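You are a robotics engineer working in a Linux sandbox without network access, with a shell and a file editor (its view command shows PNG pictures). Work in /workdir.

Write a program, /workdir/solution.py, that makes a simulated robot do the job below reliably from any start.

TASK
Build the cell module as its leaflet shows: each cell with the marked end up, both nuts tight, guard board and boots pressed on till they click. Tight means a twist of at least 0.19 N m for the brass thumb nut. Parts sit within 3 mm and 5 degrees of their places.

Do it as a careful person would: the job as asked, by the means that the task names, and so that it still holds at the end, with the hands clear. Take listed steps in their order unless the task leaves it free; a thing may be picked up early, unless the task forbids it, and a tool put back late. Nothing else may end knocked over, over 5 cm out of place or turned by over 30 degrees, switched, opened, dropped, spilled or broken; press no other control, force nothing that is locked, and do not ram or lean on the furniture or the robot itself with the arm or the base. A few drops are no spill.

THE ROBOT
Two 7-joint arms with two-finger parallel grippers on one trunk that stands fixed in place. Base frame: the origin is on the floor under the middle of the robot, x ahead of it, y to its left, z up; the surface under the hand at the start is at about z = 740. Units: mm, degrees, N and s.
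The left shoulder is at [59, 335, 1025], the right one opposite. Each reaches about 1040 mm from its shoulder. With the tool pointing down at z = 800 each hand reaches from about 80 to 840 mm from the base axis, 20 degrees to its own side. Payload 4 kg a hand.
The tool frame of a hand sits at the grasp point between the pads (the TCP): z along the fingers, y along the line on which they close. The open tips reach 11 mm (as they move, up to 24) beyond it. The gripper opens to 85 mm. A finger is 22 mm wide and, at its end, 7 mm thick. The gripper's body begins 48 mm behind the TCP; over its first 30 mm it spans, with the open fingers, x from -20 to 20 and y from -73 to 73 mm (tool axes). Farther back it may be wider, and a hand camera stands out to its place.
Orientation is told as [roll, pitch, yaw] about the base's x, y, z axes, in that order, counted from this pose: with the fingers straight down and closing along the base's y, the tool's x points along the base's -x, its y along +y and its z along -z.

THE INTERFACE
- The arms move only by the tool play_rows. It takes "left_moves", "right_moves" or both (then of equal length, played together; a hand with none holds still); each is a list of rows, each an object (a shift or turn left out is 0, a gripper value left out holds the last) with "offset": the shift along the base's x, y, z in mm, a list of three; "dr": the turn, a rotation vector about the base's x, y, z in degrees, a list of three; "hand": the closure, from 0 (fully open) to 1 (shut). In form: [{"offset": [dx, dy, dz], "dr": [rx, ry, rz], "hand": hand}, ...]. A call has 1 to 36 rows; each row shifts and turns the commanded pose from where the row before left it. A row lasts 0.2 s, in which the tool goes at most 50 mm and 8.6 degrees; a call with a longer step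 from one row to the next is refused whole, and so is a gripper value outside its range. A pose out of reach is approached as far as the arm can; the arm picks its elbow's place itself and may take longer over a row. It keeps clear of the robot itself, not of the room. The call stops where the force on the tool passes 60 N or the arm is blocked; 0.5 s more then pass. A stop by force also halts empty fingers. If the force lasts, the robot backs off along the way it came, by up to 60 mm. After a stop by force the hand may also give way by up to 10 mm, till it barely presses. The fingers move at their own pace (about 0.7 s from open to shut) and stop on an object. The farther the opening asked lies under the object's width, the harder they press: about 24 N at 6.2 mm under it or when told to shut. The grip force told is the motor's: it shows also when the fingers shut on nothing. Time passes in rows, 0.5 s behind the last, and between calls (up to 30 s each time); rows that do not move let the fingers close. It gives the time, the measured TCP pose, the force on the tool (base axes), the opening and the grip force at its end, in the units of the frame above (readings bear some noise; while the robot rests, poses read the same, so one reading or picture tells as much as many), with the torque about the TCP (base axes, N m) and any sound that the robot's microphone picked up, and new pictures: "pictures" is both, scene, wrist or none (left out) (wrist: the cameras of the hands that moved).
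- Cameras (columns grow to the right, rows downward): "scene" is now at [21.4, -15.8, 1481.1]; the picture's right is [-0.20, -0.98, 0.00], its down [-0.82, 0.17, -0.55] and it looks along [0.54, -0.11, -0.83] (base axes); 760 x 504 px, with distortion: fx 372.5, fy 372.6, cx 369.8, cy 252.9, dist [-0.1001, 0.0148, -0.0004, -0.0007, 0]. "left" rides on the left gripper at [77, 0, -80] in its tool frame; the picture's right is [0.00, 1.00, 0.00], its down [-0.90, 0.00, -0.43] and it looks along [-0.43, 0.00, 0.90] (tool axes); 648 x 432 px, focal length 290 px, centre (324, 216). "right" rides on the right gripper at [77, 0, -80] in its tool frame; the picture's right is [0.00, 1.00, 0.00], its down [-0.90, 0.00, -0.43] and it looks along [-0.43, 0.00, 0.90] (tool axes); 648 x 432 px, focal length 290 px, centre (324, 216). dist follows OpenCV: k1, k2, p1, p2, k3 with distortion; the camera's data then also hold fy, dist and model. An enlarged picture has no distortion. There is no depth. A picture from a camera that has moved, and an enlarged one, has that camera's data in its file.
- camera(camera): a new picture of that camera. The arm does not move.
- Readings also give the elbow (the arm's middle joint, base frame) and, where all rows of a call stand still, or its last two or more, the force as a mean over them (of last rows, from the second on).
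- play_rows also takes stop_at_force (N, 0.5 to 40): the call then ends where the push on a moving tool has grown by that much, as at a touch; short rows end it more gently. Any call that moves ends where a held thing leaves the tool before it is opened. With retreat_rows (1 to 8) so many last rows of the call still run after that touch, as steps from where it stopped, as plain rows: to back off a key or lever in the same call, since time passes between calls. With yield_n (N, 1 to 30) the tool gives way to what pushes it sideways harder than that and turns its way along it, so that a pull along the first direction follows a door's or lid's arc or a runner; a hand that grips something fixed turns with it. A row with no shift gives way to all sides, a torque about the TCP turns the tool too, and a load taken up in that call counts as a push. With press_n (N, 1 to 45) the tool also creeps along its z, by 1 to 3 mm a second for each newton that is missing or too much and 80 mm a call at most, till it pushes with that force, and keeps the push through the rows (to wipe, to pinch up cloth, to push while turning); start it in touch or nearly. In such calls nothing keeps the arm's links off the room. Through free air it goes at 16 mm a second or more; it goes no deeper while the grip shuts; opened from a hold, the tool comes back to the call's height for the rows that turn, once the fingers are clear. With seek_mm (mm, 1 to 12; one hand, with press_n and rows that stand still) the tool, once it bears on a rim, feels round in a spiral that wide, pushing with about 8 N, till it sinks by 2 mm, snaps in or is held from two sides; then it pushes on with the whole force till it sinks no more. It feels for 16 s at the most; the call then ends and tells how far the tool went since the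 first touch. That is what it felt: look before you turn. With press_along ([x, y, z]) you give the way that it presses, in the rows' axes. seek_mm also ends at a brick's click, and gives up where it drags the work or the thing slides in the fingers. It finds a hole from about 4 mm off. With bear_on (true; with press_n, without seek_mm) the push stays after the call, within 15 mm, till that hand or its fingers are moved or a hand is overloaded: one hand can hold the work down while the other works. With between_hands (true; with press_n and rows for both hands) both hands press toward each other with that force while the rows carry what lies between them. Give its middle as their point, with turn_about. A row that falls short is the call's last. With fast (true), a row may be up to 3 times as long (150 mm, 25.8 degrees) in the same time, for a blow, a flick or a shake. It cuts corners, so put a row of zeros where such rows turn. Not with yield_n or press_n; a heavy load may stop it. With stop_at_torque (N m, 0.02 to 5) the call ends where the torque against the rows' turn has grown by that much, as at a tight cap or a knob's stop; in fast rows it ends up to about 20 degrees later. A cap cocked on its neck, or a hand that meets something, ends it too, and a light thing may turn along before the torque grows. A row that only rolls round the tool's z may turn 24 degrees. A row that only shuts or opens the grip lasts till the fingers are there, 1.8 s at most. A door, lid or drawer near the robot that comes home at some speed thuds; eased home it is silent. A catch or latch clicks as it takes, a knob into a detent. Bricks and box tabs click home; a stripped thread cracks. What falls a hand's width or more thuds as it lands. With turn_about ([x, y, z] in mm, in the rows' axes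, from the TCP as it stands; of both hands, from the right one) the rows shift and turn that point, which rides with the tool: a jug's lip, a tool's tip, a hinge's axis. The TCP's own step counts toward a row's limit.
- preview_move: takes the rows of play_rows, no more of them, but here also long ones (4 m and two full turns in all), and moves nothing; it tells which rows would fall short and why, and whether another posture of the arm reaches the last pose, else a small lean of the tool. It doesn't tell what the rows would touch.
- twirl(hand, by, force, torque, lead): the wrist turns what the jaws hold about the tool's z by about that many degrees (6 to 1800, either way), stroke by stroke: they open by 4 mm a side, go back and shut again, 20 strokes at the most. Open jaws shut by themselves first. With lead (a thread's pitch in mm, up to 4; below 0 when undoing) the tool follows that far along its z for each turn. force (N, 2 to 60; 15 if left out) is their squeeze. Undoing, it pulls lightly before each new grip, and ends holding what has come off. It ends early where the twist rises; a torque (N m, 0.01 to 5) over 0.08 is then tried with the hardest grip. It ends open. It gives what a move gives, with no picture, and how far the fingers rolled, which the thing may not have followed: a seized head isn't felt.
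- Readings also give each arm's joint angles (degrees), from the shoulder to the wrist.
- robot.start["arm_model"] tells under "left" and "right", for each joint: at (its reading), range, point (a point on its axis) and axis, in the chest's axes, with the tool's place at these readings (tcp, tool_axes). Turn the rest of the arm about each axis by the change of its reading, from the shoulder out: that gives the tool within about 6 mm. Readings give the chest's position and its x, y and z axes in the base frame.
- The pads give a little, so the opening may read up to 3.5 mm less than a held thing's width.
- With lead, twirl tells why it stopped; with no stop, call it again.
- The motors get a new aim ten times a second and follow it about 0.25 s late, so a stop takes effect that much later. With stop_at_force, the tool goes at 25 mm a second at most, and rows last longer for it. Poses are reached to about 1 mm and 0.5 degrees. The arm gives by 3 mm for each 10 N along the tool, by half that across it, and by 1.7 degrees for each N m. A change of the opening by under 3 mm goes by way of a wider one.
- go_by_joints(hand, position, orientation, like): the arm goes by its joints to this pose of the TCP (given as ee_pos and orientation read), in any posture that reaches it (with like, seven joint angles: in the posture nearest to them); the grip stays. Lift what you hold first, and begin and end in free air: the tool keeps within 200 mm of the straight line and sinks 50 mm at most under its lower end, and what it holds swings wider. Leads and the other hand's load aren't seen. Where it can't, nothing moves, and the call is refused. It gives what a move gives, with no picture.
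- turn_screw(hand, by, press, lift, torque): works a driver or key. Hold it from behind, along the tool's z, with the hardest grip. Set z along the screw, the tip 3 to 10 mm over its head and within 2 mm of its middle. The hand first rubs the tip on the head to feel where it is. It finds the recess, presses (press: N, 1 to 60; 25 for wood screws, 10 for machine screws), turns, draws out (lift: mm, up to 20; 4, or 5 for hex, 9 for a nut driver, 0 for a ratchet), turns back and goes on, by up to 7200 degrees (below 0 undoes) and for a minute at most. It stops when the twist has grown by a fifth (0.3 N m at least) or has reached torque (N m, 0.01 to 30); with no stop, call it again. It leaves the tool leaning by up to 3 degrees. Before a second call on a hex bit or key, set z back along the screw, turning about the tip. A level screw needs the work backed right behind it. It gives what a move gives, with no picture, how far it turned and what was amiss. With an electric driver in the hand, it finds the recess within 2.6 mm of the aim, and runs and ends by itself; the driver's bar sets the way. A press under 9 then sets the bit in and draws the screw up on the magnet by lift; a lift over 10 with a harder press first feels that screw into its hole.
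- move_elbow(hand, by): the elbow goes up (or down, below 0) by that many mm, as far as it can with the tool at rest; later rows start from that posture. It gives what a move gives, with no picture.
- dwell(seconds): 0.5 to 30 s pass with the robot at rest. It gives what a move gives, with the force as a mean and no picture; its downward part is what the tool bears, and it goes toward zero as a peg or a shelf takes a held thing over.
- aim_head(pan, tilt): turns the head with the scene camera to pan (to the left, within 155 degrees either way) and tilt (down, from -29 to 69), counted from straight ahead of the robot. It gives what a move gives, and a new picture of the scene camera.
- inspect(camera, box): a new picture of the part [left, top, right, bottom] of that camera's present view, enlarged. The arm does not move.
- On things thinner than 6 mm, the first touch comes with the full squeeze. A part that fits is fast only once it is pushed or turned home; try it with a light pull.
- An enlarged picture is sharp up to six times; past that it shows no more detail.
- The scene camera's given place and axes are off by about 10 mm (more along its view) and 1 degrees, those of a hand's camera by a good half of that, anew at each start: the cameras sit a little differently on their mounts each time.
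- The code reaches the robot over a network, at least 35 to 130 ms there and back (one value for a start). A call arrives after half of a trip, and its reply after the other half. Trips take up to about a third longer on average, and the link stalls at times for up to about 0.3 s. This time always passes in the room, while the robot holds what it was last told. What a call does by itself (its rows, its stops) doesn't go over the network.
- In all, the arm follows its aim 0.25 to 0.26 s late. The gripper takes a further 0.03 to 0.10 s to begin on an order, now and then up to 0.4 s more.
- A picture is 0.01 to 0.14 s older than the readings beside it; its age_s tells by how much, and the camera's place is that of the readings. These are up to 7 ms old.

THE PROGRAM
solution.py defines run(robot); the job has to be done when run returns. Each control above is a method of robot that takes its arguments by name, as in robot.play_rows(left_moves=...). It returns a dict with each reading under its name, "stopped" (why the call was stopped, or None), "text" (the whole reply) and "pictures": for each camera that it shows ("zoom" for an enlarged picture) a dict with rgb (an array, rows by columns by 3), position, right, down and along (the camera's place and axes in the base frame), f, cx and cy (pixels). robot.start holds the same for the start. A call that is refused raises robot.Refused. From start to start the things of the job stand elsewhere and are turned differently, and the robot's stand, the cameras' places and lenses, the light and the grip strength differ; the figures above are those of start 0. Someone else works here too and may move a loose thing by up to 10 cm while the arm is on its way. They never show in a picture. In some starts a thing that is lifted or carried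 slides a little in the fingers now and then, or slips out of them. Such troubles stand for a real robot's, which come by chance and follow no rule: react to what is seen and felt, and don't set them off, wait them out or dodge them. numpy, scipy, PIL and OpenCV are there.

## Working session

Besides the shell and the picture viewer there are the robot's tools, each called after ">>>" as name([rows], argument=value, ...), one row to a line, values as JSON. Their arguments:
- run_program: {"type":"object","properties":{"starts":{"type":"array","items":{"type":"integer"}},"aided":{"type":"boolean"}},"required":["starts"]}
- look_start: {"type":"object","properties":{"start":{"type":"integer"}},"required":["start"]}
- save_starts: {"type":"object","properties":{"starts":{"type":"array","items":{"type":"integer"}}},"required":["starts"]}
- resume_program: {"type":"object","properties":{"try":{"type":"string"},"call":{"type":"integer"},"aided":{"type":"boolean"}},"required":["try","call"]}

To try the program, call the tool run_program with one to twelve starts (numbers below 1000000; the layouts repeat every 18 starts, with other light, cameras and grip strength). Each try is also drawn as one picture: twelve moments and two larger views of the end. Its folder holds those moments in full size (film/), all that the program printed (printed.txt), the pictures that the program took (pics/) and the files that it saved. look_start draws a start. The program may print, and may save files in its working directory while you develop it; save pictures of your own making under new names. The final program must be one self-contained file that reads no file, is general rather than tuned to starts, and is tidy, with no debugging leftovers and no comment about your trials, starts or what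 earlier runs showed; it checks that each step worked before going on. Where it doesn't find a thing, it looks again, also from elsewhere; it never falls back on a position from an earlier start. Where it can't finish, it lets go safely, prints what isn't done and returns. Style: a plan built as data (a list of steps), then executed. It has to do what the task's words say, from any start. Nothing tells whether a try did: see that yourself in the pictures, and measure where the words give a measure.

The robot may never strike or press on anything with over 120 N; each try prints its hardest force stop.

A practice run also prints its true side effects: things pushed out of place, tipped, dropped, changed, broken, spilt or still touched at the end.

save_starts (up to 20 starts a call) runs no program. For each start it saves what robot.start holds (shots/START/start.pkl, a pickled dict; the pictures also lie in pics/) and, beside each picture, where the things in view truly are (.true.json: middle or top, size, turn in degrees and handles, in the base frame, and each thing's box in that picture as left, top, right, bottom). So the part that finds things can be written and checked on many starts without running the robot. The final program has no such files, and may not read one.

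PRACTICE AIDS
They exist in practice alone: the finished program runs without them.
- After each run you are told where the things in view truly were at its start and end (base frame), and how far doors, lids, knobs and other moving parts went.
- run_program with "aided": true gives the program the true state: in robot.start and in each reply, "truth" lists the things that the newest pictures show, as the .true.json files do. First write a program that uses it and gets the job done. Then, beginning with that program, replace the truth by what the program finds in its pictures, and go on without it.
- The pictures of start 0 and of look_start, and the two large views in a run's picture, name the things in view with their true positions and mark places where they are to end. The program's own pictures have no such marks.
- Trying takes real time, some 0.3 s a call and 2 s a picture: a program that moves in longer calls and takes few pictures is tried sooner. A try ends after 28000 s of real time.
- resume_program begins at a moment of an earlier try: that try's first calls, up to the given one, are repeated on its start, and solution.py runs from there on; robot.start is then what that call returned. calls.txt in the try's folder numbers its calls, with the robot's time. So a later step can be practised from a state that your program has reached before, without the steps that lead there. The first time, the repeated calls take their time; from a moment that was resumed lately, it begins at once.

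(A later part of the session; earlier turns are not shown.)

```bash
cd /workdir && cat src/a_geom.py src/b_models.py
```

```text
"""Builds the cell module of the leaflet with two arms.

The hand cameras survey the table and are calibrated on what they see. Every part is a model
of boxes and cylinders that is found by its colours and fitted to the edges in the pictures.
PLAN lists the leaflet's steps; each one is picked, measured in the hand, fitted by feel and checked.
Units: mm, degrees, N, s. A pose is a 4 x 4 matrix in the robot's base frame.
"""
import itertools
from collections import namedtuple
from functools import cached_property, lru_cache

import cv2
import numpy as np
from scipy import ndimage
from scipy.optimize import least_squares
from scipy.spatial.transform import Rotation

# ---------------------------------------------------------------- geometry

X, Y, Z = np.eye(3)
TABLE = 740


def rot(vector):
    """Rotation matrices from rotation vectors in degrees."""
    return Rotation.from_rotvec(np.asarray(vector, float), degrees=True).as_matrix()


def rotvec(matrix):
    return Rotation.from_matrix(matrix).as_rotvec(degrees=True)


def pose(position=(0, 0, 0), axes=np.eye(3)):
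    position, axes = np.asarray(position, float), np.asarray(axes, float)
    result = np.zeros(np.broadcast_shapes(position.shape[:-1], axes.shape[:-2]) + (4, 4))
    result[..., :3, :3], result[..., :3, 3], result[..., 3, 3] = axes, position, 1
    return result


def inverse(frame):
    axes = np.swapaxes(frame[..., :3, :3], -1, -2)
    return pose(-(axes @ frame[..., :3, 3:])[..., 0], axes)


def shifted(frame, offset):
    return pose(frame[..., :3, 3] + offset, frame[..., :3, :3])


def apply(frame, points):
    """Points of a frame (or of a stack of frames) in the frame's parent."""
    origin = frame[:3, 3] if frame.ndim == 2 else frame[..., None, :3, 3]
    return np.asarray(points) @ np.swapaxes(frame[..., :3, :3], -1, -2) + origin


def dot(a, b):
    return np.einsum('...i,...i->...', a, b)


def length(vector):
    return np.sqrt(dot(vector, vector))


def unit(vector):
    return vector / (length(vector)[..., None] + 1e-9)


def angle(a, b):
    return np.degrees(np.arctan2(length(np.cross(a, b)), dot(a, b)))


def swing(a, b):
    """The smallest rotation that turns direction a into direction b."""
    return rot(unit(np.cross(a, b) + 1e-7 * X) * angle(a, b)[..., None])


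def gap(a, b):
    """Distance and angle between two poses."""
    return length(a[:3, 3] - b[:3, 3]), length(rotvec(a[:3, :3] @ b[:3, :3].T))


class Solids:
    """A set of boxes and cylinders, for clearances and lines of sight."""

    def __init__(self, frames, halves, rounds):
        self.frames = np.reshape(frames, (-1, 4, 4))
        self.halves = np.reshape(halves, (-1, 3))
        self.rounds = np.asarray(rounds, bool)

    @staticmethod
    def union(sets):
        sets = list(sets) + [Solids([], [], [])]
        return Solids(*(np.concatenate([getattr(s, name) for s in sets]) for name in ('frames', 'halves', 'rounds')))

    def moved(self, frame):
        return Solids(frame @ self.frames, self.halves, self.rounds)

    def grown(self, margin):
        return Solids(self.frames, self.halves + margin, self.rounds)

    def near(self, points, radius):
        keep = self.distances(np.reshape(points, (-1, 3))).min(axis=1) < radius
        return Solids(self.frames[keep], self.halves[keep], self.rounds[keep])

    def distances(self, points):
        """Signed distance from each solid (rows) to each point (columns)."""
        local = np.abs(apply(inverse(self.frames), points))
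        local[self.rounds, :, 0] = length(local[self.rounds, :, :2])
        local[self.rounds, :, 1] = 0
        local -= self.halves[:, None]
        deepest = np.maximum(np.maximum(local[..., 0], local[..., 1]), local[..., 2])
        return length(np.maximum(local, 0)) + np.minimum(deepest, 0)

    def distance(self, points):
        return self.distances(np.reshape(points, (-1, 3))).min(axis=0, initial=999).reshape(np.shape(points)[:-1])

    def entries(self, starts, ends):
        """How far along each line, from 0 to 1, it first enters a solid; 1 if it enters none."""
        back = inverse(self.frames)
        start = apply(back, starts)
        ray = apply(back, np.atleast_2d(ends)) - start + 1e-9
        half = np.maximum(self.halves - 0.25, 0.01)[:, None]
        a, b = (-half - start) / ray, (half - start) / ray
        enter, leave = np.minimum(a, b).max(axis=2), np.maximum(a, b).min(axis=2)
        square = dot(ray[..., :2], ray[..., :2])
        middle = -dot(start[..., :2], ray[..., :2]) / square
        chord = np.sqrt(np.maximum(middle ** 2 - (dot(start[..., :2], start[..., :2]) - half[..., 0] ** 2) / square, 0))
        chord[~self.rounds] = np.inf
        enter, leave = np.maximum(enter, middle - chord).clip(0), np.minimum(leave, middle + chord)
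        return np.where(enter < leave, enter, 1).min(axis=0, initial=1)

    def hides(self, points, eye):
        return self.entries(points, eye) < 1


class Relief:
    """How high the solids rise over each square millimetre of the table."""

    CORNER, SIZE = np.array([100, -800]), np.array([1100, 1500])

    def __init__(self, solids):
        self.heights = np.full(self.SIZE, TABLE, np.float32)
        for frame, half, is_round in zip(solids.frames, solids.halves + 0.5, solids.rounds):
            middle, extent = frame[:2, 3] - self.CORNER, np.abs(frame[:2, :3]) @ half + 1
            patch = tuple(map(slice, *np.clip([middle - extent, middle + extent], 0, self.SIZE).astype(int)))
            feet = np.insert(np.mgrid[patch].reshape(2, -1).T + self.CORNER, 2, TABLE, axis=1)
            rise = 500 * (1 - Solids(frame, half, [is_round]).entries(feet + 500 * Z, feet))
            self.heights[patch] = np.maximum(self.heights[patch], TABLE + rise.reshape(self.heights[patch].shape))
        self.widened = {0: self.heights}

    def under(self, points, margin=0):
        """The greatest height within a margin round each point."""
        if margin not in self.widened:
            self.widened[margin] = cv2.dilate(self.heights, cv2.getStructuringElement(cv2.MORPH_ELLIPSE, (2 * margin + 1,) * 2))
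        cells = np.clip(points[..., :2] - self.CORNER + 0.5, 0, self.SIZE - 1).astype(int)
        return self.widened[margin][cells[..., 0], cells[..., 1]]


Shape = namedtuple('Shape', 'centre half round colour dome')


def box(size_x, size_y, bottom, top, colour=None, x=0, y=0):
    """A box; with no height, a rectangle that is drawn on a face."""
    return Shape(np.array([x, y, (bottom + top) / 2]), np.array([size_x, size_y, top - bottom]) / 2, False, colour, 0)


def rod(diameter, bottom, top, colour=None, x=0, y=0, dome=0):
    """An upright cylinder, its top rim rounded by dome; with no height, a hole or disc that is drawn on a face."""
    return box(diameter, diameter, bottom, top, colour, x, y)._replace(round=True, dome=dome)


def spread(half, step):
    count = max(1, int(round(2 * half / step)))
    return ((np.arange(count) + 0.5) / count * 2 - 1) * half


def ring(radius, step):
    turns = spread(np.pi, min(step / radius, np.pi / 4))
    return np.stack([np.cos(turns), np.sin(turns), 0 * turns], axis=1)


def faces(shape):
    """Which ways along z a shape's flat faces look; a mark at the very bottom looks down."""
    return (1, -1) if shape.half[2] else (1,) if shape.centre[2] else (-1,)


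def shape_edges(shape, step):
    """Rows of (point, tangent, normals of the two faces, radius if the edge is a rounded one)."""
    centre, half, ends = shape.centre, shape.half, faces(shape)
    if shape.round:
        for end, out in itertools.product(ends, ring(half[0], step)):
            dome = shape.dome * (end > 0)
            yield (centre + out * (half[0] - dome) + Z * end * (half[2] - dome), np.cross(Z, out),
                   Z * end, out if half[2] else Z * end, dome)
        for side, z in itertools.product(ends if half[2] else (), spread(half[2] - shape.dome / 2, step)):
            yield centre + Z * (z - shape.dome / 2), Z * side, Z, -Z, half[0]
        return
    for along, first, second in ((X, Z, Y), (Y, Z, X), (Z, X, Y))[:3 if half[2] else 2]:
        for a, b, t in itertools.product(ends, (1, -1), spread(half @ along, step)):
            yield centre + along * t + (first * a + second * b) * half, along, first * a, second * b if half[2] else Z, 0


def shape_skin(shape, step):
    """Rows of (point, normal) all over a shape."""
    centre, half = shape.centre, shape.half
    for normal, first, second in ((Z, X, Y), (X, Y, Z), (Y, Z, X))[:1 if shape.round or not half[2] else 3]:
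        for side, a, b in itertools.product(faces(shape), spread(half @ first, step), spread(half @ second, step)):
            if not shape.round or np.hypot(a, b) < half[0] - 0.5:
                yield centre + normal * side * half + first * a + second * b, normal * side
    if shape.round and half[2]:
        for out, z in itertools.product(ring(half[0], step), spread(half[2], step)):
            yield centre + out * half[0] + Z * z, out


class Model:
    """A part's shapes, with samples of its visible edges and of its coloured skin. z is up when it is built in."""

    def __init__(self, key, step, shapes):
        self.key, self.shapes = COLOURS.index(key), shapes
        solid = [s for s in shapes if s.half[2]]
        self.solids = Solids([pose(s.centre) for s in solid], [s.half for s in solid], [s.round for s in solid])
        self.round = all(s.round for s in shapes)
        self.height = max(s.centre[2] + s.half[2] for s in solid)
        self.middle = Z * self.height / 2
        self.flip = pose(Z * self.height, rot(180 * X))
        self._sample_edges(step)
        self._sample_skin(1.2 * step)
        self.radius = length(self.hull - self.middle).max()

    def _sample_edges(self, step):
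        rows = [(*row, index) for index, shape in enumerate(self.shapes) for row in shape_edges(shape, step)]
        point, tangent, first, second, limb, owner = map(np.array, zip(*rows))
        beside, over, across = (self.solids.distance(point + 0.2 * (a * first + b * second)) < 0
                                for a, b in ((1, -1), (-1, 1), (1, 1)))
        seam = (limb == 0) & (dot(first, second) == 0) & ((beside ^ over) & ~across | beside & over)
        self.points, self.tangents, self.firsts, self.seconds, self.limbs, self.owners = (
            column[~seam] for column in (point, tangent, first, second, limb, owner))
        self.hull = self.points + self.limbs[:, None] * unit(self.firsts + self.seconds)

    def _sample_skin(self, step):
        rows = []
        for index, shape in enumerate(self.shapes):
            later = [s for s in self.shapes[index + 1:] if not s.half[2]]
            marks = Solids([pose(s.centre) for s in later], [s.half for s in later], [s.round for s in later])
            point, normal = map(np.array, zip(*shape_skin(shape, step)))
            bare = (self.solids.distance(point + 0.2 * normal) > 0) & (marks.distance(point) > 0.3)
            rows += [(p, n, COLOURS.index(shape.colour)) for p, n in zip(point[bare], normal[bare])]
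        self.skin, self.normals, self.colours = map(np.array, zip(*rows))
        inner = self.skin - 3 * self.normals
        self.core = np.vstack([self.middle, inner[self.solids.distance(inner) < -2.9]])

    def outline(self, eye):
        """The edge samples as seen from an eye in the model's frame, and which ones face it."""
        sight = eye - self.points
        side = unit(np.cross(self.tangents, sight))
        limb = self.limbs * np.where(dot(side, self.firsts + self.seconds) < 0, -1, 1)
        first, second = dot(sight, self.firsts) > 0, dot(sight, self.seconds) > 0
        return self.points + limb[:, None] * side, np.where(limb == 0, first | second, first ^ second)

    def turn_between(self, a, b):
        """The angle between two poses; of a round part, between the lines of its axis."""
        return 90 - abs(90 - angle(a[:3, 2], b[:3, 2])) if self.round else gap(a, b)[1]


# ---------------------------------------------------------------- the kit

COLOURS = [None, 'teal', 'red', 'yellow', 'brass', 'copper', 'green', 'blue', 'black', 'dark', 'white', 'grey', 'metal']
COLUMNS, ROWS, POSTS = (-42, -14, 14, 42), (-21, 21), (-72, 72)
SOCKETS = list(itertools.product(COLUMNS, ROWS))
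TERMINALS = {'red': (101, -26), 'black': (-101, -26)}


def boot(colour):
    return Model(colour, 2, [rod(18, 0, 20, colour, dome=2.5), rod(7.5, 0, 0)])


MODELS = {
    'mat': Model('blue', 8, [box(330, 580, 0, 6, 'blue'), box(263, 101, 6, 18, 'grey', -6.5, 216),
                             box(30, 60, 6, 16, None, 11, -92), *(box(38, 34, 6, 16, None, 11, y) for y in (4, 89)),
                             *(rod(5, 6, 22, None, -122, y) for y in (-241, -175))]),
    'bin': Model('grey', 8, [box(322, 465, 0, 85, 'grey')]),
    'shirts': Model('blue', 20, [box(350, 290, 0, 30, 'blue')]),
    'leaflet': Model('yellow', 6, [box(320, 420, 0, 10, None, 114, 120), box(62, 147, 10, 10, 'metal'),
                                   box(38, 110, 10, 10, 'yellow'), box(24, 36, 10, 10), rod(14, 10, 10, 'red', -17.5, -64.5)]),
    'base': Model('red', 4, [box(230, 100, 0, 10, 'metal'), box(112.5, 72, 10, 32, 'black'), rod(10, 32, 32),
                             *(rod(23.8, 32, 32, None, x, y) for x, y in SOCKETS),
                             *(rod(6, 10, 110, None, x, dome=2.9) for x in POSTS),
                             *(rod(21, 10, 14, colour, *at) for colour, at in TERMINALS.items()),
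                             *(rod(6, 14, 30, None, *at, dome=2.9) for at in TERMINALS.values())]),
    'cover': Model('yellow', 4, [box(172, 54, 20, 26, 'yellow'), box(30, 8, 26, 35, 'black'),
                                 *(box(104, 14, 9, 20, None, 0, y) for y in (-20, 20)),
                                 *(rod(17, 0, 20, None, x) for x in POSTS), *(rod(7.4, 26, 26, None, x) for x in POSTS)]),
    'holder': Model('black', 4, [box(113, 72, 0, 12, 'black'), box(168, 26, 0, 12, 'black'),
                                 *(rod(6, 12, 29, 'black', x, dome=2.9) for x in COLUMNS),
                                 *(rod(22, 12, 12, None, x, y) for x, y in SOCKETS),
                                 *(rod(7, 12, 12, None, x) for x in POSTS)]),
    'cell': Model('teal', 2.5, [rod(21, 0, 70, 'teal'), rod(17.6, 70, 70, 'red'), rod(8.4, 70, 70), rod(17.6, 0, 0, 'metal')]),
    'plate': Model('copper', 3, [box(48, 56, 0, 2, 'copper'), *(rod(7.5, 2, 2, None, x) for x in (-14, 14))]),
    'board': Model('green', 2.5, [box(22, 3, 0, 8), box(56, 32, 8, 9.6, 'green'), box(44, 30, 9.6, 18, 'metal'),
                                  box(36, 20, 18, 18, 'grey')]),
    'sensor': Model('yellow', 1.5, [rod(7, 0, 28, 'metal'), rod(12, 28, 46, 'yellow')]),
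    'nut': Model('brass', 2, [rod(15, 0, 4), rod(25, 4, 14, 'brass'), rod(6.2, 14, 14), rod(7, 0, 0)]),
    'red boot': boot('red'),
    'black boot': boot('dark'),
    'sleeve': Model('white', 2, [rod(16, 0, 50, 'white'), rod(7.6, 50, 50), rod(7.6, 0, 0)]),
}

SURROUNDINGS = {'bin': pose((0, -563.5, 0)), 'shirts': pose((0, 465, 0))}
IN_TRAY = ('cell', 'sensor')

TUMBLED = [rot(heading * Z) @ rot(tilt * Y) for tilt in range(0, 181, 15)
           for heading in spread(180, 15 / max(np.sin(np.radians(tilt)), 0.01))]


def level(step, rolls=(0,), turn=180):
    """Orientations of a part that lies flat, or is rolled about its long side."""
    return [rot(yaw * Z) @ rot(roll * X) for yaw in range(0, turn, step) for roll in rolls]


Stock = namedtuple('Stock', 'count orientations heights')
KIT = {
    'mat': Stock(1, level(3, turn=360), [0]),
    'leaflet': Stock(1, [rot(yaw * Z) @ rot(-61 * Y) for yaw in range(-30, 31, 2)], [-2]),
    'base': Stock(1, level(4, turn=360), [3]),
    'cover': Stock(1, level(5), [4]),
    'holder': Stock(1, level(5), [4]),
    'cell': Stock(8, TUMBLED, [3]),
    'plate': Stock(2, level(10), [3, 16]),
    'board': Stock(1, level(10, (-28, 0, 28)), [6]),
    'sensor': Stock(1, TUMBLED, [3]),
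    'nut': Stock(2, TUMBLED, [3]),
    'red boot': Stock(1, TUMBLED, [3]),
    'black boot': Stock(1, TUMBLED, [3]),
    'sleeve': Stock(2, TUMBLED, [3]),
}
```

```bash
cd /workdir && cat src/c_vision.py
```

```text
# ---------------------------------------------------------------- pictures

CAMERA_MOUNT = pose((77, 0, -80), rot(-25.5 * Y) @ rot(90 * Z))
FAR, NEAR = (5, 4, 3, 2, 1.2, 0.8), (3, 2, 1.2, 0.8)
LOOSE, SLIDING = (20, 20, 20, 30, 30, 30), (10, 10, 0.02, 0.01, 0.01, 5)
SURE, LIKELY = 0.48, 0.25
STANCES = ('upright', 'lying', 'leaning')
HUES = {'red': (-20, 11, 0.4), 'copper': (11, 29, 0.35), 'brass': (29, 48, 0.35), 'yellow': (41, 62, 0.35),
        'green': (105, 158, 0.28), 'teal': (158, 195, 0.2), 'blue': (200, 225, 0.25)}


class Item:
    """A thing on the table or in the module."""

    def __init__(self, kind, frame):
        self.kind, self.pose, self.model = kind, frame, MODELS[kind]

    @property
    def centre(self):
        return apply(self.pose, self.model.middle)

    @property
    def solids(self):
        return self.model.solids.moved(self.pose)

    def has_room(self, things, leeway=0):
        """Whether it keeps out of the table and the other things. It may stand in the mat's tray."""
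        core = apply(self.pose, self.model.core)
        firm = solids_of(thing for thing in things if thing.kind != 'mat' or self.kind not in IN_TRAY)
        return core[:, 2].min() > TABLE - 2 - leeway and firm.near(self.centre, self.model.radius).distance(core).min() > -0.5 - leeway


def solids_of(things, but=None):
    return Solids.union(thing.solids for thing in things if thing is not but)


class Camera:
    """What is learnt about a camera: how it sits on its mount, and its colour cast."""

    def __init__(self):
        self.correction = np.eye(4)
        self.balance = np.ones(3, np.float32)


class View:
    """A picture with the place of its camera."""

    def __init__(self, camera, picture, mount=None, blockers=Solids.union([])):
        self.camera, self.rgb, self.blockers = camera, picture['rgb'], blockers
        axes = Rotation.from_matrix(np.column_stack([picture[k] for k in ('right', 'down', 'along')])).as_matrix()
        self.given = pose(picture['position'], axes) if mount is None else mount
        self.f, self.centre = picture['f'], np.array([picture['cx'], picture['cy']]) - 0.5
        self.size = np.array(self.rgb.shape[1::-1])

    @property
    def frame(self):
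        return self.given @ self.camera.correction

    @property
    def eye(self):
        return self.frame[:3, 3]

    def project(self, points):
        """Pixels and depths of points."""
        local = apply(inverse(self.frame), points)
        depth = np.maximum(local[..., 2], 1)
        return local[..., :2] * (self.f / depth[..., None]) + self.centre, depth

    def plane(self, corner, scale):
        """The mapping to pixels from a level grid with this corner and spacing."""
        to_ray = self.frame[:3, :3].T @ np.column_stack([X * scale, Y * scale, corner - self.eye])
        return np.array([[self.f, 0, self.centre[0]], [0, self.f, self.centre[1]], [0, 0, 1]]) @ to_ray

    def shows(self, pixels, margin=2):
        return ((pixels > margin) & (pixels < self.size - 1 - margin)).all(axis=-1)

    @cached_property
    def tones(self):
        """Log brightness and two colour differences: edges look alike in light and in shade."""
        logs = np.log(cv2.GaussianBlur(self.rgb.astype(np.float32), (0, 0), 0.7) + 25)
        return logs @ np.float32([[0.3, 0.5, 0.2], [0.8, -0.8, 0], [0.4, 0.4, -0.8]]).T

    @cached_property
    def colours(self):
        """For each pixel, one bit for each of COLOURS that it may be."""
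        smooth = cv2.GaussianBlur(self.rgb, (0, 0), 0.7) * self.camera.balance
        hue, strength, value = cv2.split(cv2.cvtColor(smooth, cv2.COLOR_RGB2HSV))
        masks = {name: ((hue - low) % 360 < high - low) & (strength > least) & (strength * value > 0.09)
                 for name, (low, high, least) in HUES.items()}
        patch = np.ones((int(26 * self.f / (self.eye[2] - TABLE)) | 1,) * 2)
        masks['black'] = (value < 0.55) & (strength * value < 0.1)
        masks['grey'] = (value > 0.42) & (strength < 0.25)
        masks['metal'] = masks['grey'] | masks['black']
        masks['dark'] = masks['black'] & (value < 0.72 * cv2.morphologyEx(value, cv2.MORPH_CLOSE, patch))
        masks['white'] = masks['grey'] & (value > np.maximum(1.22 * cv2.morphologyEx(value, cv2.MORPH_OPEN, patch), 1))
        return sum(masks[name].astype(np.uint16) << bit for bit, name in enumerate(COLOURS) if name)


Matches = namedtuple('Matches', 'points normals errors weights samples')


def in_sight(item, view, points, facing, others):
    """Indices of those points of an item that the view shows."""
    samples = np.flatnonzero(facing & view.shows(view.project(points)[0]))
    if len(samples) == 0:
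        return samples
    sight = item.centre + unit(view.eye - item.centre) * np.arange(0, 300, 20)[:, None]
    nearby = Solids.union([others, view.blockers]).near(sight, item.model.radius + 12)
    return samples[~Solids.union([item.solids, nearby]).hides(points[samples], view.eye)]


def match_edges(item, view, reach, others):
    """Looks across each visible edge of an item, up to reach mm, for the edge in the picture."""
    model, eye = item.model, view.eye
    local, facing = model.outline(apply(inverse(item.pose), eye))
    points = apply(item.pose, local)
    samples = in_sight(item, view, points + unit(eye - points) * np.minimum(model.limbs, 3)[:, None], facing, others)
    if len(samples) < 8:
        return None
    points = points[samples]
    pixels = view.project(points)[0]
    normals = unit(np.cross(model.tangents[samples] @ item.pose[:3, :3].T, points - eye))
    across = unit((normals @ view.frame[:3, :3])[:, :2])
    scale = dot(view.project(points + 0.1 * normals)[0] - pixels, across) / 0.1
    span = max(reach * np.median(scale), 2.0)
    steps = np.arange(-np.ceil(span) - 2, np.ceil(span) + 2.1, 0.5)
    line = pixels[:, None] + across[:, None] * steps[:, None]
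    strips = np.array([cv2.remap(view.tones, (line + side * across[:, None, ::-1] * [1, -1]).astype(np.float32), None,
                                 cv2.INTER_LINEAR, borderMode=cv2.BORDER_REPLICATE) for side in (-1.2, 0, 1.2)])
    slope = length((strips[:, :, 2:] - strips[:, :, :-2]).mean(axis=0))
    slope *= slope ** 2 / (slope ** 2 + 0.7 * length(strips[2] - strips[0])[:, 1:-1] ** 2 + 1e-9)
    left, middle, right, steps = slope[:, :-2], slope[:, 1:-1], slope[:, 2:], steps[2:-2]
    merit = ((middle >= left) & (middle > right)) * middle / (middle + 0.08) * np.exp(-0.7 * (steps / span) ** 2)
    row, best = np.arange(len(samples)), merit.argmax(axis=1)
    left, middle, right = left[row, best], middle[row, best], right[row, best]
    found = steps[best] + 0.25 * np.clip((right - left) / np.maximum(2 * middle - left - right, 1e-6), -1, 1)
    weights = (merit[row, best] > 0) * middle ** 2 / (middle ** 2 + 0.025 ** 2)
    return Matches(points, normals * scale[:, None], found, weights, samples)


def refine(groups, views, things, reaches=NEAR, slack=LOOSE, cameras=()):
    """Fits groups of items, each moving as one body, and the mounts of the given cameras to the edges in the views.

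    things may hide them; slack is how far a group may be off, in mm along x, y, z and in degrees about them.
    """
    others = {item: solids_of(things, item) for group in groups for item in group}
    prior = np.concatenate([np.tile(slack, len(groups)), np.tile(LOOSE, len(cameras))]) ** -2.0
    total = np.zeros(len(prior))
    for reach in reaches:
        blocks = []
        for (index, group), view in itertools.product(enumerate(groups), views):
            for found in filter(None, (match_edges(item, view, reach, others[item]) for item in group)):
                rows = np.zeros((len(found.errors), len(prior) // 6, 2, 3))
                rows[:, index] = sensitivity(found, group[0].centre)
                if view.camera in cameras:
                    rows[:, len(groups) + cameras.index(view.camera)] = -sensitivity(found, view.eye) @ view.frame[:3, :3]
                noise = np.hypot(0.5, 0.25 * reach * length(found.normals))
                blocks.append((rows.reshape(len(noise), -1) / noise[:, None], found.errors / noise, found.weights))
        if not blocks:
            return
        rows, errors, weights = map(np.concatenate, zip(*blocks))
        step = np.zeros(len(prior))
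        for width in (3, 2, 1.5, 1):
            trust = weights / (1 + ((errors - rows @ step) / width) ** 2) ** 2
            step = np.linalg.solve(rows.T @ (rows * trust[:, None]) + np.diag(prior), rows.T @ (errors * trust) - prior * total)
        total += step
        for group, change in zip(groups, step.reshape(-1, 6)):
            motion = pose(group[0].centre + change[:3], rot(change[3:])) @ pose(-group[0].centre)
            for item in group:
                item.pose = motion @ item.pose
        for camera, change in zip(cameras, step.reshape(-1, 6)[len(groups):]):
            camera.correction = camera.correction @ pose(change[:3], rot(change[3:]))


def sensitivity(found, pivot):
    """By how many pixels each matched edge moves for a millimetre of shift and a degree of turn about a pivot."""
    return np.stack([found.normals, np.radians(np.cross(found.points - pivot, found.normals))], axis=1)


def table_features(view, middle):
    """Corner features of a view laid flat on the table: places there, descriptors and rays."""
    axes, scale = view.frame[:3, :3], 0.8
    corners = (np.array([[0, 0], [1, 0], [0, 1], [1, 1]]) * view.size - view.centre) / view.f
    rays = np.column_stack([corners, np.ones(4)]) @ axes.T
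    ground = view.eye + rays * ((TABLE + 20 - view.eye[2]) / np.minimum(rays[:, 2:], -0.2))
    low, high = (np.clip(end, middle - 480, middle + 480) for end in (ground.min(axis=0), ground.max(axis=0)))
    to_ray = axes.T @ np.column_stack([X * scale, Y * scale, [low[0], low[1], TABLE + 20] - view.eye])
    to_pixel = np.array([[view.f, 0, view.centre[0]], [0, view.f, view.centre[1]], [0, 0, 1]]) @ to_ray
    grey = np.uint8(255 * (cv2.cvtColor(view.rgb, cv2.COLOR_RGB2GRAY) / 255) ** 0.7)
    size = tuple(int(side) + 16 for side in (high - low)[:2] / scale)
    flat, inside = (cv2.warpPerspective(image, to_pixel, size, flags=cv2.INTER_LINEAR | cv2.WARP_INVERSE_MAP, borderMode=mode)
                    for image, mode in ((grey, cv2.BORDER_REPLICATE), (np.ones_like(grey), cv2.BORDER_CONSTANT)))
    sift = cv2.SIFT_create(contrastThreshold=0.015)
    spots = {(*k.pt, k.size, k.octave) for k in sift.detect(flat, cv2.erode(inside, np.ones((15, 15)))) if k.size < 20}
    spots, descriptors = sift.compute(flat, [cv2.KeyPoint(x, y, width, 0, 0, octave) for x, y, width, octave in sorted(spots)])
    spots = np.reshape([(k.pt[0] - 0.25, k.pt[1] - 0.25, 1) for k in spots], (-1, 3))
    return spots[:, :2] * scale + low[:2], descriptors, unit(spots @ to_ray.T)


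def calibrate_mounts(views, middle):
    """Finds the camera corrections with which the rays to the same features meet."""
    cameras = list(dict.fromkeys(view.camera for view in views))
    features = [table_features(view, middle) for view in views]
    pairs = []
    for (i, a), (j, b) in itertools.combinations(enumerate(features), 2):
        if length(views[i].eye - views[j].eye) < 20 or min(len(a[0]), len(b[0])) < 2:
            continue
        close = np.uint8(length(a[0][:, None] - b[0]) < 70)
        for best in cv2.BFMatcher().knnMatch(a[1], b[1], 2, mask=close):
            if len(best) == 2 and best[0].distance < min(220, 0.75 * best[1].distance):
                pairs.append((i, j, a[2][best[0].queryIdx], b[2][best[0].trainIdx]))
    first, second, first_ray, second_ray = map(np.array, zip(*pairs))
    given, owner = np.array([view.given for view in views]), [cameras.index(view.camera) for view in views]

    def corrections(values):
        return pose(values.reshape(-1, 6)[:, :3], rot(values.reshape(-1, 6)[:, 3:] / 10))

    def misses(values):
        frames = given @ corrections(values)[owner]
        a, b = frames[first], frames[second]
        normal = unit(np.cross(dot(a[:, :3, :3], first_ray[:, None]), dot(b[:, :3, :3], second_ray[:, None])))
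        return np.append(dot(b[:, :3, 3] - a[:, :3, 3], normal), 0.02 * values)

    values = np.zeros(6 * len(cameras))
    for width in (5, 2, 1, 0.5, 0.25):
        values = least_squares(misses, values, loss='cauchy', f_scale=width, max_nfev=30).x
    for camera, correction in zip(cameras, corrections(values)):
        camera.correction = correction


def balance_colours(views):
    """Scales each camera's colours so that the table comes out a neutral grey of 1."""
    for camera in {view.camera for view in views}:
        pixels = np.concatenate([view.rgb[::6, ::6].reshape(-1, 3) for view in views if view.camera is camera]) + 1.0
        weakest = pixels.min(axis=1)
        camera.balance = np.float32(1 / np.median(pixels[weakest > 0.68 * np.percentile(weakest, 85)], axis=0))


def agreement(item, views, things):
    """How well an item's edges and its colours agree with the views, each from 0 to 1; None if it is out of sight."""
    edges, colours, hits = [], [], []
    model, others = item.model, solids_of(things, item)
    skin, normals = apply(item.pose, model.skin), model.normals @ item.pose[:3, :3].T
    for view in views:
        found = match_edges(item, view, 1, others)
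        if found is None:
            continue
        edges.append(found.weights * np.exp(-found.errors ** 2 / (0.8 + 0.3 * dot(found.normals, found.normals))))
        samples = in_sight(item, view, skin, (dot(normals, unit(view.eye - skin)) > 0.3) & (model.colours > 0), others)
        column, row = np.round(view.project(skin[samples])[0]).astype(int).T
        colours.append(model.colours[samples])
        hits.append(view.colours[row, column] >> shaded(model.colours, normals)[samples] & 1)
    if not edges:
        return None
    edges, colours, hits = map(np.concatenate, (edges, colours, hits))
    shares = [(hits[colours == colour].sum() + 1) / (np.sum(colours == colour) + 2) for colour in {*colours, model.key}]
    return edges.sum() / (len(edges) + 20), (np.mean(shares) + min(shares)) / 2


def shaded(colours, normals):
    """White shows as such only where the light falls on it."""
    return np.where((colours == COLOURS.index('white')) & (normals[:, 2] < 0.6), COLOURS.index('grey'), colours)


def quality(item, views, things):
    return np.prod(agreement(item, views, things) or 0)


def stance_of(frame):
    return 'upright' if abs(frame[2, 2]) > 0.99 else 'lying' if abs(frame[2, 2]) < 0.1 else 'leaning'


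class Finder:
    """Finds parts in a region by the share of the views that see each colour at each place in space."""

    GRID = 2.5

    def __init__(self, views, middle, half):
        self.views, self.corner = views, middle[:2] - half
        self.size = tuple(int(2 * side / self.GRID) for side in np.broadcast_to(half, 2))
        self.layers = {}

    def layer(self, level):
        """For each colour and each place at one height, the percentage of the views that see it there."""
        if level not in self.layers:
            counts = np.zeros((len(COLOURS), *self.size[::-1]), np.uint8)
            for view in self.views:
                bits = cv2.warpPerspective(view.colours | 1, view.plane((*self.corner, TABLE + level * self.GRID), self.GRID),
                                           self.size, flags=cv2.INTER_NEAREST | cv2.WARP_INVERSE_MAP)
                for colour, count in enumerate(counts):
                    count += bits & 1 << colour > 0
            self.layers[level] = np.uint8(counts * (100 / np.float32(counts[0] + 0.4)))
        return self.layers[level]

    @staticmethod
    def template(model, axes):
        """Places round a turned model's middle, the colour to be seen at each, and its weight."""
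        normals = model.normals @ axes.T
        bare = (normals[:, 2] > -0.2) & (model.colours > 0) & ~model.solids.hides(model.skin, 5000 * axes[2])
        points, normals = (model.skin[bare] - model.middle) @ axes.T, normals[bare]
        colours, key = shaded(model.colours[bare], normals), points[model.colours[bare] == model.key]
        shares = {colour: np.sqrt(np.sum(colours == colour)) for colour in set(colours) if COLOURS[colour] not in ('grey', 'metal')}
        rows = []
        for colour, share in shares.items():
            picked = np.random.default_rng(0).permutation(np.flatnonzero(colours == colour))[:int(20 + model.radius / 3)]
            rows += [(points[i] - normals[i] * (1, 1, 0), colour, share / sum(shares.values()) / len(picked)) for i in picked]
        outward = ring(1, 0.4 / (1 + model.radius / 100))
        for out in outward:
            rows.append((key[np.argmax(key @ (out + 0.1 * Z) - 0.05 * length(key[:, :2]))] + out * (4 + model.radius / 60),
                         model.key, -0.7 / len(outward)))
        return rows

    def score(self, model, axes, height):
        total = np.zeros(self.size[::-1], np.float32)
        rows, columns = total.shape
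        for point, colour, weight in self.template(model, axes):
            x, y, level = np.round((point + Z * (height - TABLE)) / self.GRID).astype(int)
            if abs(x) < columns and abs(y) < rows:
                total[max(-y, 0):rows - y, max(-x, 0):columns - x] += (
                    np.float32(weight / 100) * self.layer(level)[colour, max(y, 0):rows + y, max(x, 0):columns + x])
        return total

    def guesses(self, model, frames, known):
        """For the likeliest places in turn, poses that a part may have there; frames are the heights and orientations to try."""
        spots = np.dstack(np.meshgrid(*map(np.arange, self.size))) * self.GRID + self.corner
        floor = Relief(solids_of(known)).under(spots)
        scores = np.array([np.float16(self.score(model, frame[:3, :3], frame[2, 3]) * (floor < frame[2, 3] + 3)) for frame in frames])
        best = scores.max(axis=0).astype(np.float32)
        while best.max() > 0.2:
            row, column = np.unravel_index(best.argmax(), best.shape)
            cv2.circle(best, (int(column), int(row)), int(max(0.45 * model.radius, 14) / self.GRID), -1, -1)
            patch = slice(max(row - 2, 0), row + 3), slice(max(column - 2, 0), column + 3)
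            around, poses = scores[(..., *patch)].reshape(len(frames), -1), []
            for index in np.argsort(-around.max(axis=1)):
                frame = shifted(frames[index], (*spots[patch].reshape(-1, 2)[around[index].argmax()], 0)) @ pose(-model.middle)
                if all(model.turn_between(frame, other) > 600 / model.radius for other in poses):
                    poses.append(frame)
                if len(poses) > 90 / model.radius:
                    break
            yield poses

    def settle(self, item, known):
        """The part fitted to the views from a guess, either way up, with its quality."""
        refine([[item]], self.views, known, (14, 10, 6) if item.model.radius > 100 else (8, 6), SLIDING)
        refine([[item]], self.views, known, FAR)
        trials = [item]
        if item.model.round:
            trials.append(Item(item.kind, item.pose @ item.model.flip))
            refine([[trial] for trial in trials], self.views, known)
        return max(((trial.has_room(known) * quality(trial, self.views, known) * (1 + 0.05 * trial.pose[2, 2]), trial)
                    for trial in trials), key=lambda pair: pair[0])

    def find(self, kind, count, known, stances=STANCES, heights=None):
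        """Up to count parts of a kind that are none of the known things."""
        model, rated, found, sure = MODELS[kind], [], {}, []
        frames = [pose(Z * (TABLE + height - ((model.hull - model.middle) @ axes[2]).min()), axes)
                  for height in heights or KIT[kind].heights for axes in KIT[kind].orientations]
        for pool in filter(None, ([frame for frame in frames if stance_of(frame) == stance] for stance in stances)):
            others = known + sure
            places = ([item for item in (Item(kind, frame) for frame in poses) if item.has_room(others, 4)]
                      for poses in itertools.islice(self.guesses(model, pool, others), 60))
            for place in itertools.islice(filter(None, places), count - len(sure) + 4):
                rated += [self.settle(item, others) for item in place]
                found = {}
                for merit, item in sorted(rated, key=lambda pair: -pair[0]):
                    if merit > LIKELY and item.has_room(found):
                        found[item] = merit
                sure = [item for item, merit in found.items() if merit > SURE and stance_of(item.pose) != 'leaning']
                if len(sure) >= count:
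                    return list(found)[:count]
        return list(found)[:count]
```

```bash
cd /workdir && cat src/d_robot.py dev/util.py dev/det.py dev/det1.py dev/x_survey.py
```

```text
# ---------------------------------------------------------------- the robot

DOWN = np.diag([-1.0, 1, -1])
WIDE_BOX = (122, 0, 527, 270)
WIDE_SIGHT = CAMERA_MOUNT @ pose(axes=rot(15.6 * X))


class Trouble(Exception):
    """A step did not go as planned."""


class Rig:
    """The robot's controls and its newest readings."""

    def __init__(self, robot):
        self.robot, self.readings = robot, dict(robot.start)
        self.camera = Camera()
        self.arms = [Arm(self, 'left', 1), Arm(self, 'right', -1)]

    def call(self, control, **arguments):
        try:
            reply = getattr(self.robot, control)(**arguments)
        except self.robot.Refused as refusal:
            raise Trouble(f'{control} was refused: {refusal}') from None
        self.readings.update(reply)
        return reply

    def zoom(self, camera, box):
        return self.call('inspect', camera=camera, box=[int(side) for side in box])['pictures']['zoom']

    def overview(self, pan, tilt, boxes):
        self.call('aim_head', pan=float(pan), tilt=float(tilt))
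        return [View(self.camera, self.zoom('scene', box)) for box in boxes]


class Arm:
    """One arm with its gripper and camera."""

    def __init__(self, rig, name, side):
        self.rig, self.name, self.side = rig, name, side
        self.camera = Camera()
        model = rig.readings['arm_model'][name]
        joints = np.array([*model['point'][1::2], model['tcp']])
        self.shoulder = joints[0] + rig.readings['chest position']
        self.upper, self.fore, self.hand = length(np.diff(joints, axis=0))
        self.rest = pose(self.shoulder + (340, side * 170, 60), rot(side * 90 * Z) @ DOWN)

    def read(self, reading):
        return np.array(self.rig.readings[f'{self.name}_{reading}'], float)

    @property
    def pose(self):
        return pose(self.read('ee_pos'), Rotation.from_euler('xyz', self.read('orientation'), degrees=True).as_matrix() @ DOWN)

    @property
    def opening(self):
        return float(self.read('opening'))

    @property
    def roll(self):
        """The last joint's angle; the two arms count it in mirrored ways."""
        return -self.side * self.read('joint angles')[6]

    def posture(self, tool):
        """Stretch of the arm, and bend and roll of the wrist, with the elbow up and a little outward."""
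        along = tool[..., :3, 2]
        span = tool[..., :3, 3] - self.hand * along - self.shoulder
        stretch, ahead = length(span), unit(span)
        sideways = unit(np.cross(Z, ahead))
        foot = np.clip((self.upper ** 2 + stretch ** 2 - self.fore ** 2) / (2 * stretch), 0, self.upper)[..., None]
        upward = 0.94 * np.cross(ahead, sideways) + 0.34 * self.side * sideways
        forearm = span - ahead * foot - upward * np.sqrt(self.upper ** 2 - foot ** 2)
        roll = np.degrees(np.arctan2(dot(forearm, tool[..., :3, 1]), dot(forearm, tool[..., :3, 0])))
        return stretch, angle(forearm, along), roll

    def strain(self, tool):
        """0 for an easy posture, 1 and more for one that is too near a joint's limit."""
        stretch, bend, roll = self.posture(tool)
        return np.maximum.reduce([0 * bend, (stretch - 670) / 52, (350 - stretch) / 70, (bend - 98) / 14,
                                  (45 - bend) / 22, (np.abs(roll) - 120) / 35])

    def course(self, goal):
        """The tool's poses from here to the goal, a row apart, rolling the way that the wrist allows."""
        start = self.pose
        lean = swing(start[:3, 2], goal[:3, 2])
        twist = rotvec((lean @ start[:3, :3]).T @ goal[:3, :3])[2]
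        if gap(start, goal)[1] > 15:
            twist += 360 * np.round((self.roll - self.posture(goal)[2] - twist) / 360)
        count = int(max(gap(start, goal)[0] / 45, (length(rotvec(lean)) + abs(twist)) / 8.3)) + 1
        part = np.linspace(0, 1, count + 1)[:, None]
        return pose(start[:3, 3] + part * (goal - start)[:3, 3], rot(part * rotvec(lean)) @ start[:3, :3] @ rot(part * twist * Z))

    def rows(self, poses, opening=None):
        grip = {} if opening is None else {'hand': float(np.clip(1 - opening / 85, 0, 1))}
        return [{'offset': (b - a)[:3, 3].tolist(), 'dr': rotvec(b[:3, :3] @ a[:3, :3].T).tolist(), **grip}
                for a, b in zip(poses, poses[1:])]

    def play(self, poses, opening=None, **options):
        rows = self.rows(poses, opening)
        for first in range(0, len(rows), 36):
            reply = self.rig.call('play_rows', **{f'{self.name}_moves': rows[first:first + 36]}, **options)
            if reply['stopped']:
                break
        return reply

    def move(self, goal, opening=None):
        """Goes straight to a pose through free air."""
        reply = self.play([*self.course(goal), goal, goal], opening)
        distance, turn = gap(self.pose, goal)
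        if reply['stopped'] or distance > 6 or turn > 3:
            raise Trouble(f"the {self.name} arm fell short by {distance:.0f} mm ({reply['stopped'] or 'out of reach'})")

    def view(self, box=WIDE_BOX):
        picture = self.rig.zoom(self.name, box)
        return View(self.camera, picture, self.pose @ CAMERA_MOUNT)

    def viewpoints(self, target, heading, slant, distance):
        """Tool poses from which the camera looks at a target; first those that are easy and nearest to the wanted direction."""
        tilts = [(a, b, 0) for a, b in itertools.product(range(-48, 49, 8), repeat=2) if np.hypot(a, b) < 50]
        axes = (rot(tilts)[:, None] @ DOWN @ rot(np.arange(0, 360, 15)[:, None] * Z)).reshape(-1, 3, 3)
        tools = pose(target - distance * axes[:, :, 2], axes) @ inverse(WIDE_SIGHT)
        strain, lean = self.strain(tools), angle(tools[:, :3, 2], -Z)
        miss = angle(axes[:, :, 2], rot(heading * Z) @ rot(-slant * Y) @ -Z)
        order = np.argsort(3 * miss + 20 * strain + lean + np.abs(self.posture(tools)[2] - self.roll) / 20)
        return tools[order[(strain[order] < 0.8) & (lean[order] < 45)]]


import os
os.environ['OMP_NUM_THREADS']=os.environ['OPENBLAS_NUM_THREADS']='1'
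import pickle,glob,sys,time,json
sys.path[:0]=['/workdir','/workdir/dev']
from lib import *
import lib
from mont import mont
cv2.setNumThreads(1)
np.set_printoptions(suppress=True,linewidth=200,precision=2)
def draw(view,items,others=None,k=2,crop=None,gamma=.75):
    """overlay of model edges; crop=(point, mm, px)"""
    im=(255*(view.rgb[:,:,::-1]/255.)**gamma).astype(np.uint8)
    if crop is None: A=np.array([[k,0,(k-1)/2],[0,k,(k-1)/2]],float); sz=tuple(int(v*k) for v in view.size)
    else:
        u,z=view.project(np.array(crop[0],float)); k=crop[2]/(crop[1]*view.f/z); A=np.array([[k,0,crop[2]/2-k*u[0]],[0,k,crop[2]/2-k*u[1]]]); sz=(crop[2],crop[2])
    im=cv2.warpAffine(im,A,sz,flags=cv2.INTER_CUBIC)
    for it in items:
        l,f=it.model.outline(apply(inverse(it.pose),view.eye)); P=apply(it.pose,l)[f]
        P=P[~Solids.union([it.solids,view.blockers,solids_of(others or [],it)]).hides(P+unit(view.eye-P)*np.minimum(it.model.limbs[f],3)[:,None],view.eye)]
        for u in view.project(P)[0]@A[:,:2].T+A[:,2]:
            if abs(u).max()<5000: cv2.circle(im,(int(u[0]*16),int(u[1]*16)),12,(255,0,255),-1,cv2.LINE_AA,4)
    return im
KIND={'module base':'base','temperature sensor':'sensor','teal cell':'cell','spacer sleeve':'sleeve','upper cell holder':'holder','copper bus plate':'plate','clamp cover':'cover'}
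def survey_log(s): return pickle.load(open(glob.glob(f'/workdir/runs/00[56]_start{s}/log.pkl')[0],'rb'))
def truth(s):
    T={}
    for c in ('scene','left','right'):
        for t in json.load(open(f'/workdir/shots/{s}/pics/000_{c}.true.json'))['things']: T[(t['name'],tuple(t['centre']))]=t
    return list(T.values())
def mkview(cam,l):
    v=View.__new__(View); v.camera=cam; v.rgb=l['rgb']; v.given=l['given']; v.f=l['f']; v.centre=l['centre']; v.size=np.array(v.rgb.shape[1::-1]); v.blockers=Solids(*l['blockers']) if 'blockers' in l else Solids([],[],[]); return v
NEW=[18,21,22,24,25,29,30,31,32,35]
def load(s,fine=True):
    cams={n:Camera() for n in ('left','right','scene')}; cams['first']=cams['scene']
    if s>=18:
        L=pickle.load(open(f'/workdir/runs/012_start{s}/log.pkl','rb'))
        V=[mkview(cams[l['name']],l) for l in L['views']][1:]
    else:
        V=[View(cams[l['h']],l['pic'],None if l['h']=='scene' else pose(*l['pose'])@CAMERA_MOUNT) for l in survey_log(s) if 'dist' not in l['pic']]
    T=truth(s%18); mid=np.mean([t['centre'] for t in T if 'plate' in t['name']],axis=0)+[-11,-46,0]
    f=f'/workdir/dev/cache/cal{s}.pkl'
    if not os.path.exists(f):
        calibrate_mounts(V,mid); pickle.dump({n:c.correction for n,c in cams.items()},open(f,'wb'))
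    if fine and os.path.exists(f[:-4]+'b.pkl'): f=f[:-4]+'b.pkl'
    for n,c in pickle.load(open(f,'rb')).items(): cams[n].correction=c
    del cams['first']
    if hasattr(lib,'balance_colours'): lib.balance_colours(V)
    return V,cams,mid,T
from util import *
from multiprocessing import Pool
def job(s):
    V,cams,mid,T=load(s,False); out=[]; t0=time.time()
    F=Finder(V,mid+[-35,0,0],np.array([355,420])); known=[]
    for k in ('base','cover','holder','cell','plate','nut'): known+=F.find(k,KIT[k].count,known,['upright'])
    for _ in range(2): refine([[i] for i in known],V,known,cameras=list(cams.values()))
    known=[i for i in known if quality(i,V,known)>SURE]
    pickle.dump({n:c.correction for n,c in cams.items()},open(f'/workdir/dev/cache/cal{s}b.pkl','wb'))
    F=Finder(V,mid+[-35,0,0],np.array([355,420])); t1=time.time()
    for kind in KIT:
        n=KIT[kind].count-sum(i.kind==kind for i in known)
        if n: known+=F.find(kind,n,known)
        if kind=='mat':
            m=known[-1].pose; m=pose((*m[:2,3],TABLE),swing(m[:3,2],Z)@m[:3,:3])
            S=[Item(k,m@p) for k,p in SURROUNDINGS.items()]; refine([[i] for i in S],V,S,FAR,SLIDING); known+=S
    t2=time.time()
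    for kind in KIT:
        K=[i for i in known if i.kind==kind]
        tt=[t_ for t_ in T if KIND.get(t_['name'])==kind]
        err=max([min([length(it.centre-t_['centre']) for it in K]+[99]) for t_ in tt]+[0])
        out.append(f"{kind[:3]}{min([quality(i,V,known) for i in K]+[1])*100:.0f}"+(f" ERR{err:.0f}" if err>2.5 else '')+(' MISSING' if len(K)<KIT[kind].count else ''))
    pickle.dump([(i.kind,i.pose) for i in known],open(f'/workdir/dev/cache/items{s}.pkl','wb'))
    return f'{s} {t1-t0:.0f}+{t2-t1:.0f}s '+' '.join(out)
if __name__=='__main__':
    for r in Pool(2,maxtasksperchild=1).imap(job,[int(a) for a in sys.argv[1:]]): print(r,flush=True)
from util import *
ims=[]
for arg in sys.argv[1:]:
    s,kind=arg.split(':'); s=int(s); V,cams,mid,T=load(s)
    items=[Item(*k) for k in pickle.load(open(f'/workdir/dev/cache/items{s}.pkl','rb'))]
    F=Finder(V,mid+[-60,0,0],np.array([325,420]))
    order=list(KIT); known=[i for i in items if (i.kind not in order and kind!='mat') or (i.kind in order and order.index(i.kind)<order.index(kind))]
    n=KIT[kind].count
    for q,it in F.find(kind,n,known)[max(0,n-2) if n<3 else n-1:n+(n<3)]:
        vs=[v for v in V if v.shows(v.project(it.centre)[0],10)]
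        print(s,kind,round(q,2),it.centre,round(angle(it.pose[:3,2],Z)),np.array(agreement(it,V,known)),len(vs))
        for v in (vs*3)[-3:]: ims.append(draw(v,[it],crop=(it.centre,it.model.radius*2.8,160)))
mont(ims,'/workdir/pics/m.png',12)
def run(robot):
    import pickle, sys
    sys.stdout=open('out.txt','w',buffering=1)
    np.set_printoptions(suppress=True,precision=1,linewidth=200)
    rig=Rig(robot)
    T=robot.start['truth']
    mid=np.mean([t['centre'] for t in T if 'plate' in t['name']],axis=0)+[-11,-46,0]
    log=dict(truth=T,mid=mid,views=[],post=[])
    def keep(v,name): log['views'].append(dict(name=name,rgb=v.rgb,given=v.given,f=v.f,centre=v.centre))
    for a in rig.arms: a.move(a.rest)
    for v in rig.overview(0,52,[(130,90,630,422)]): keep(v,'first')
    d=mid+[-70,0,0]-v.eye
    for v in rig.overview(np.degrees(np.arctan2(d[1],d[0])),np.degrees(np.arctan2(-d[2],length(d[:2]))),[(x,y,x+205,y+136) for x in (175,360) for y in (135,255)]): keep(v,'scene')
    for a in rig.arms:
        for dx,dy,heading,slant in [(30,170,-50,25),(70,60,0,25),(-230,140,20,20),(-150,30,110,25),(-180,210,200,25),(80,170,160,8),(40,220,80,30)]:
            V=a.viewpoints(mid+[dx,dy*a.side,0],heading*a.side,slant,350)
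            if not len(V): print(a.name,'none',dx,dy); continue
            try: a.move(V[0])
            except Trouble as e: print(e)
            print(a.name,a.pose[:3,3],a.read('orientation'),np.array(a.posture(a.pose)),a.read('joint angles'),np.array(gap(a.pose,V[0])),rig.readings['time'])
            log['post'].append((a.name,a.pose,a.posture(a.pose),a.read('joint angles'),a.read('elbow')))
            keep(a.view(),a.name)
        a.move(a.rest)
    rig.call('aim_head',pan=120,tilt=0)
    pickle.dump(log,open('log.pkl','wb'))
```

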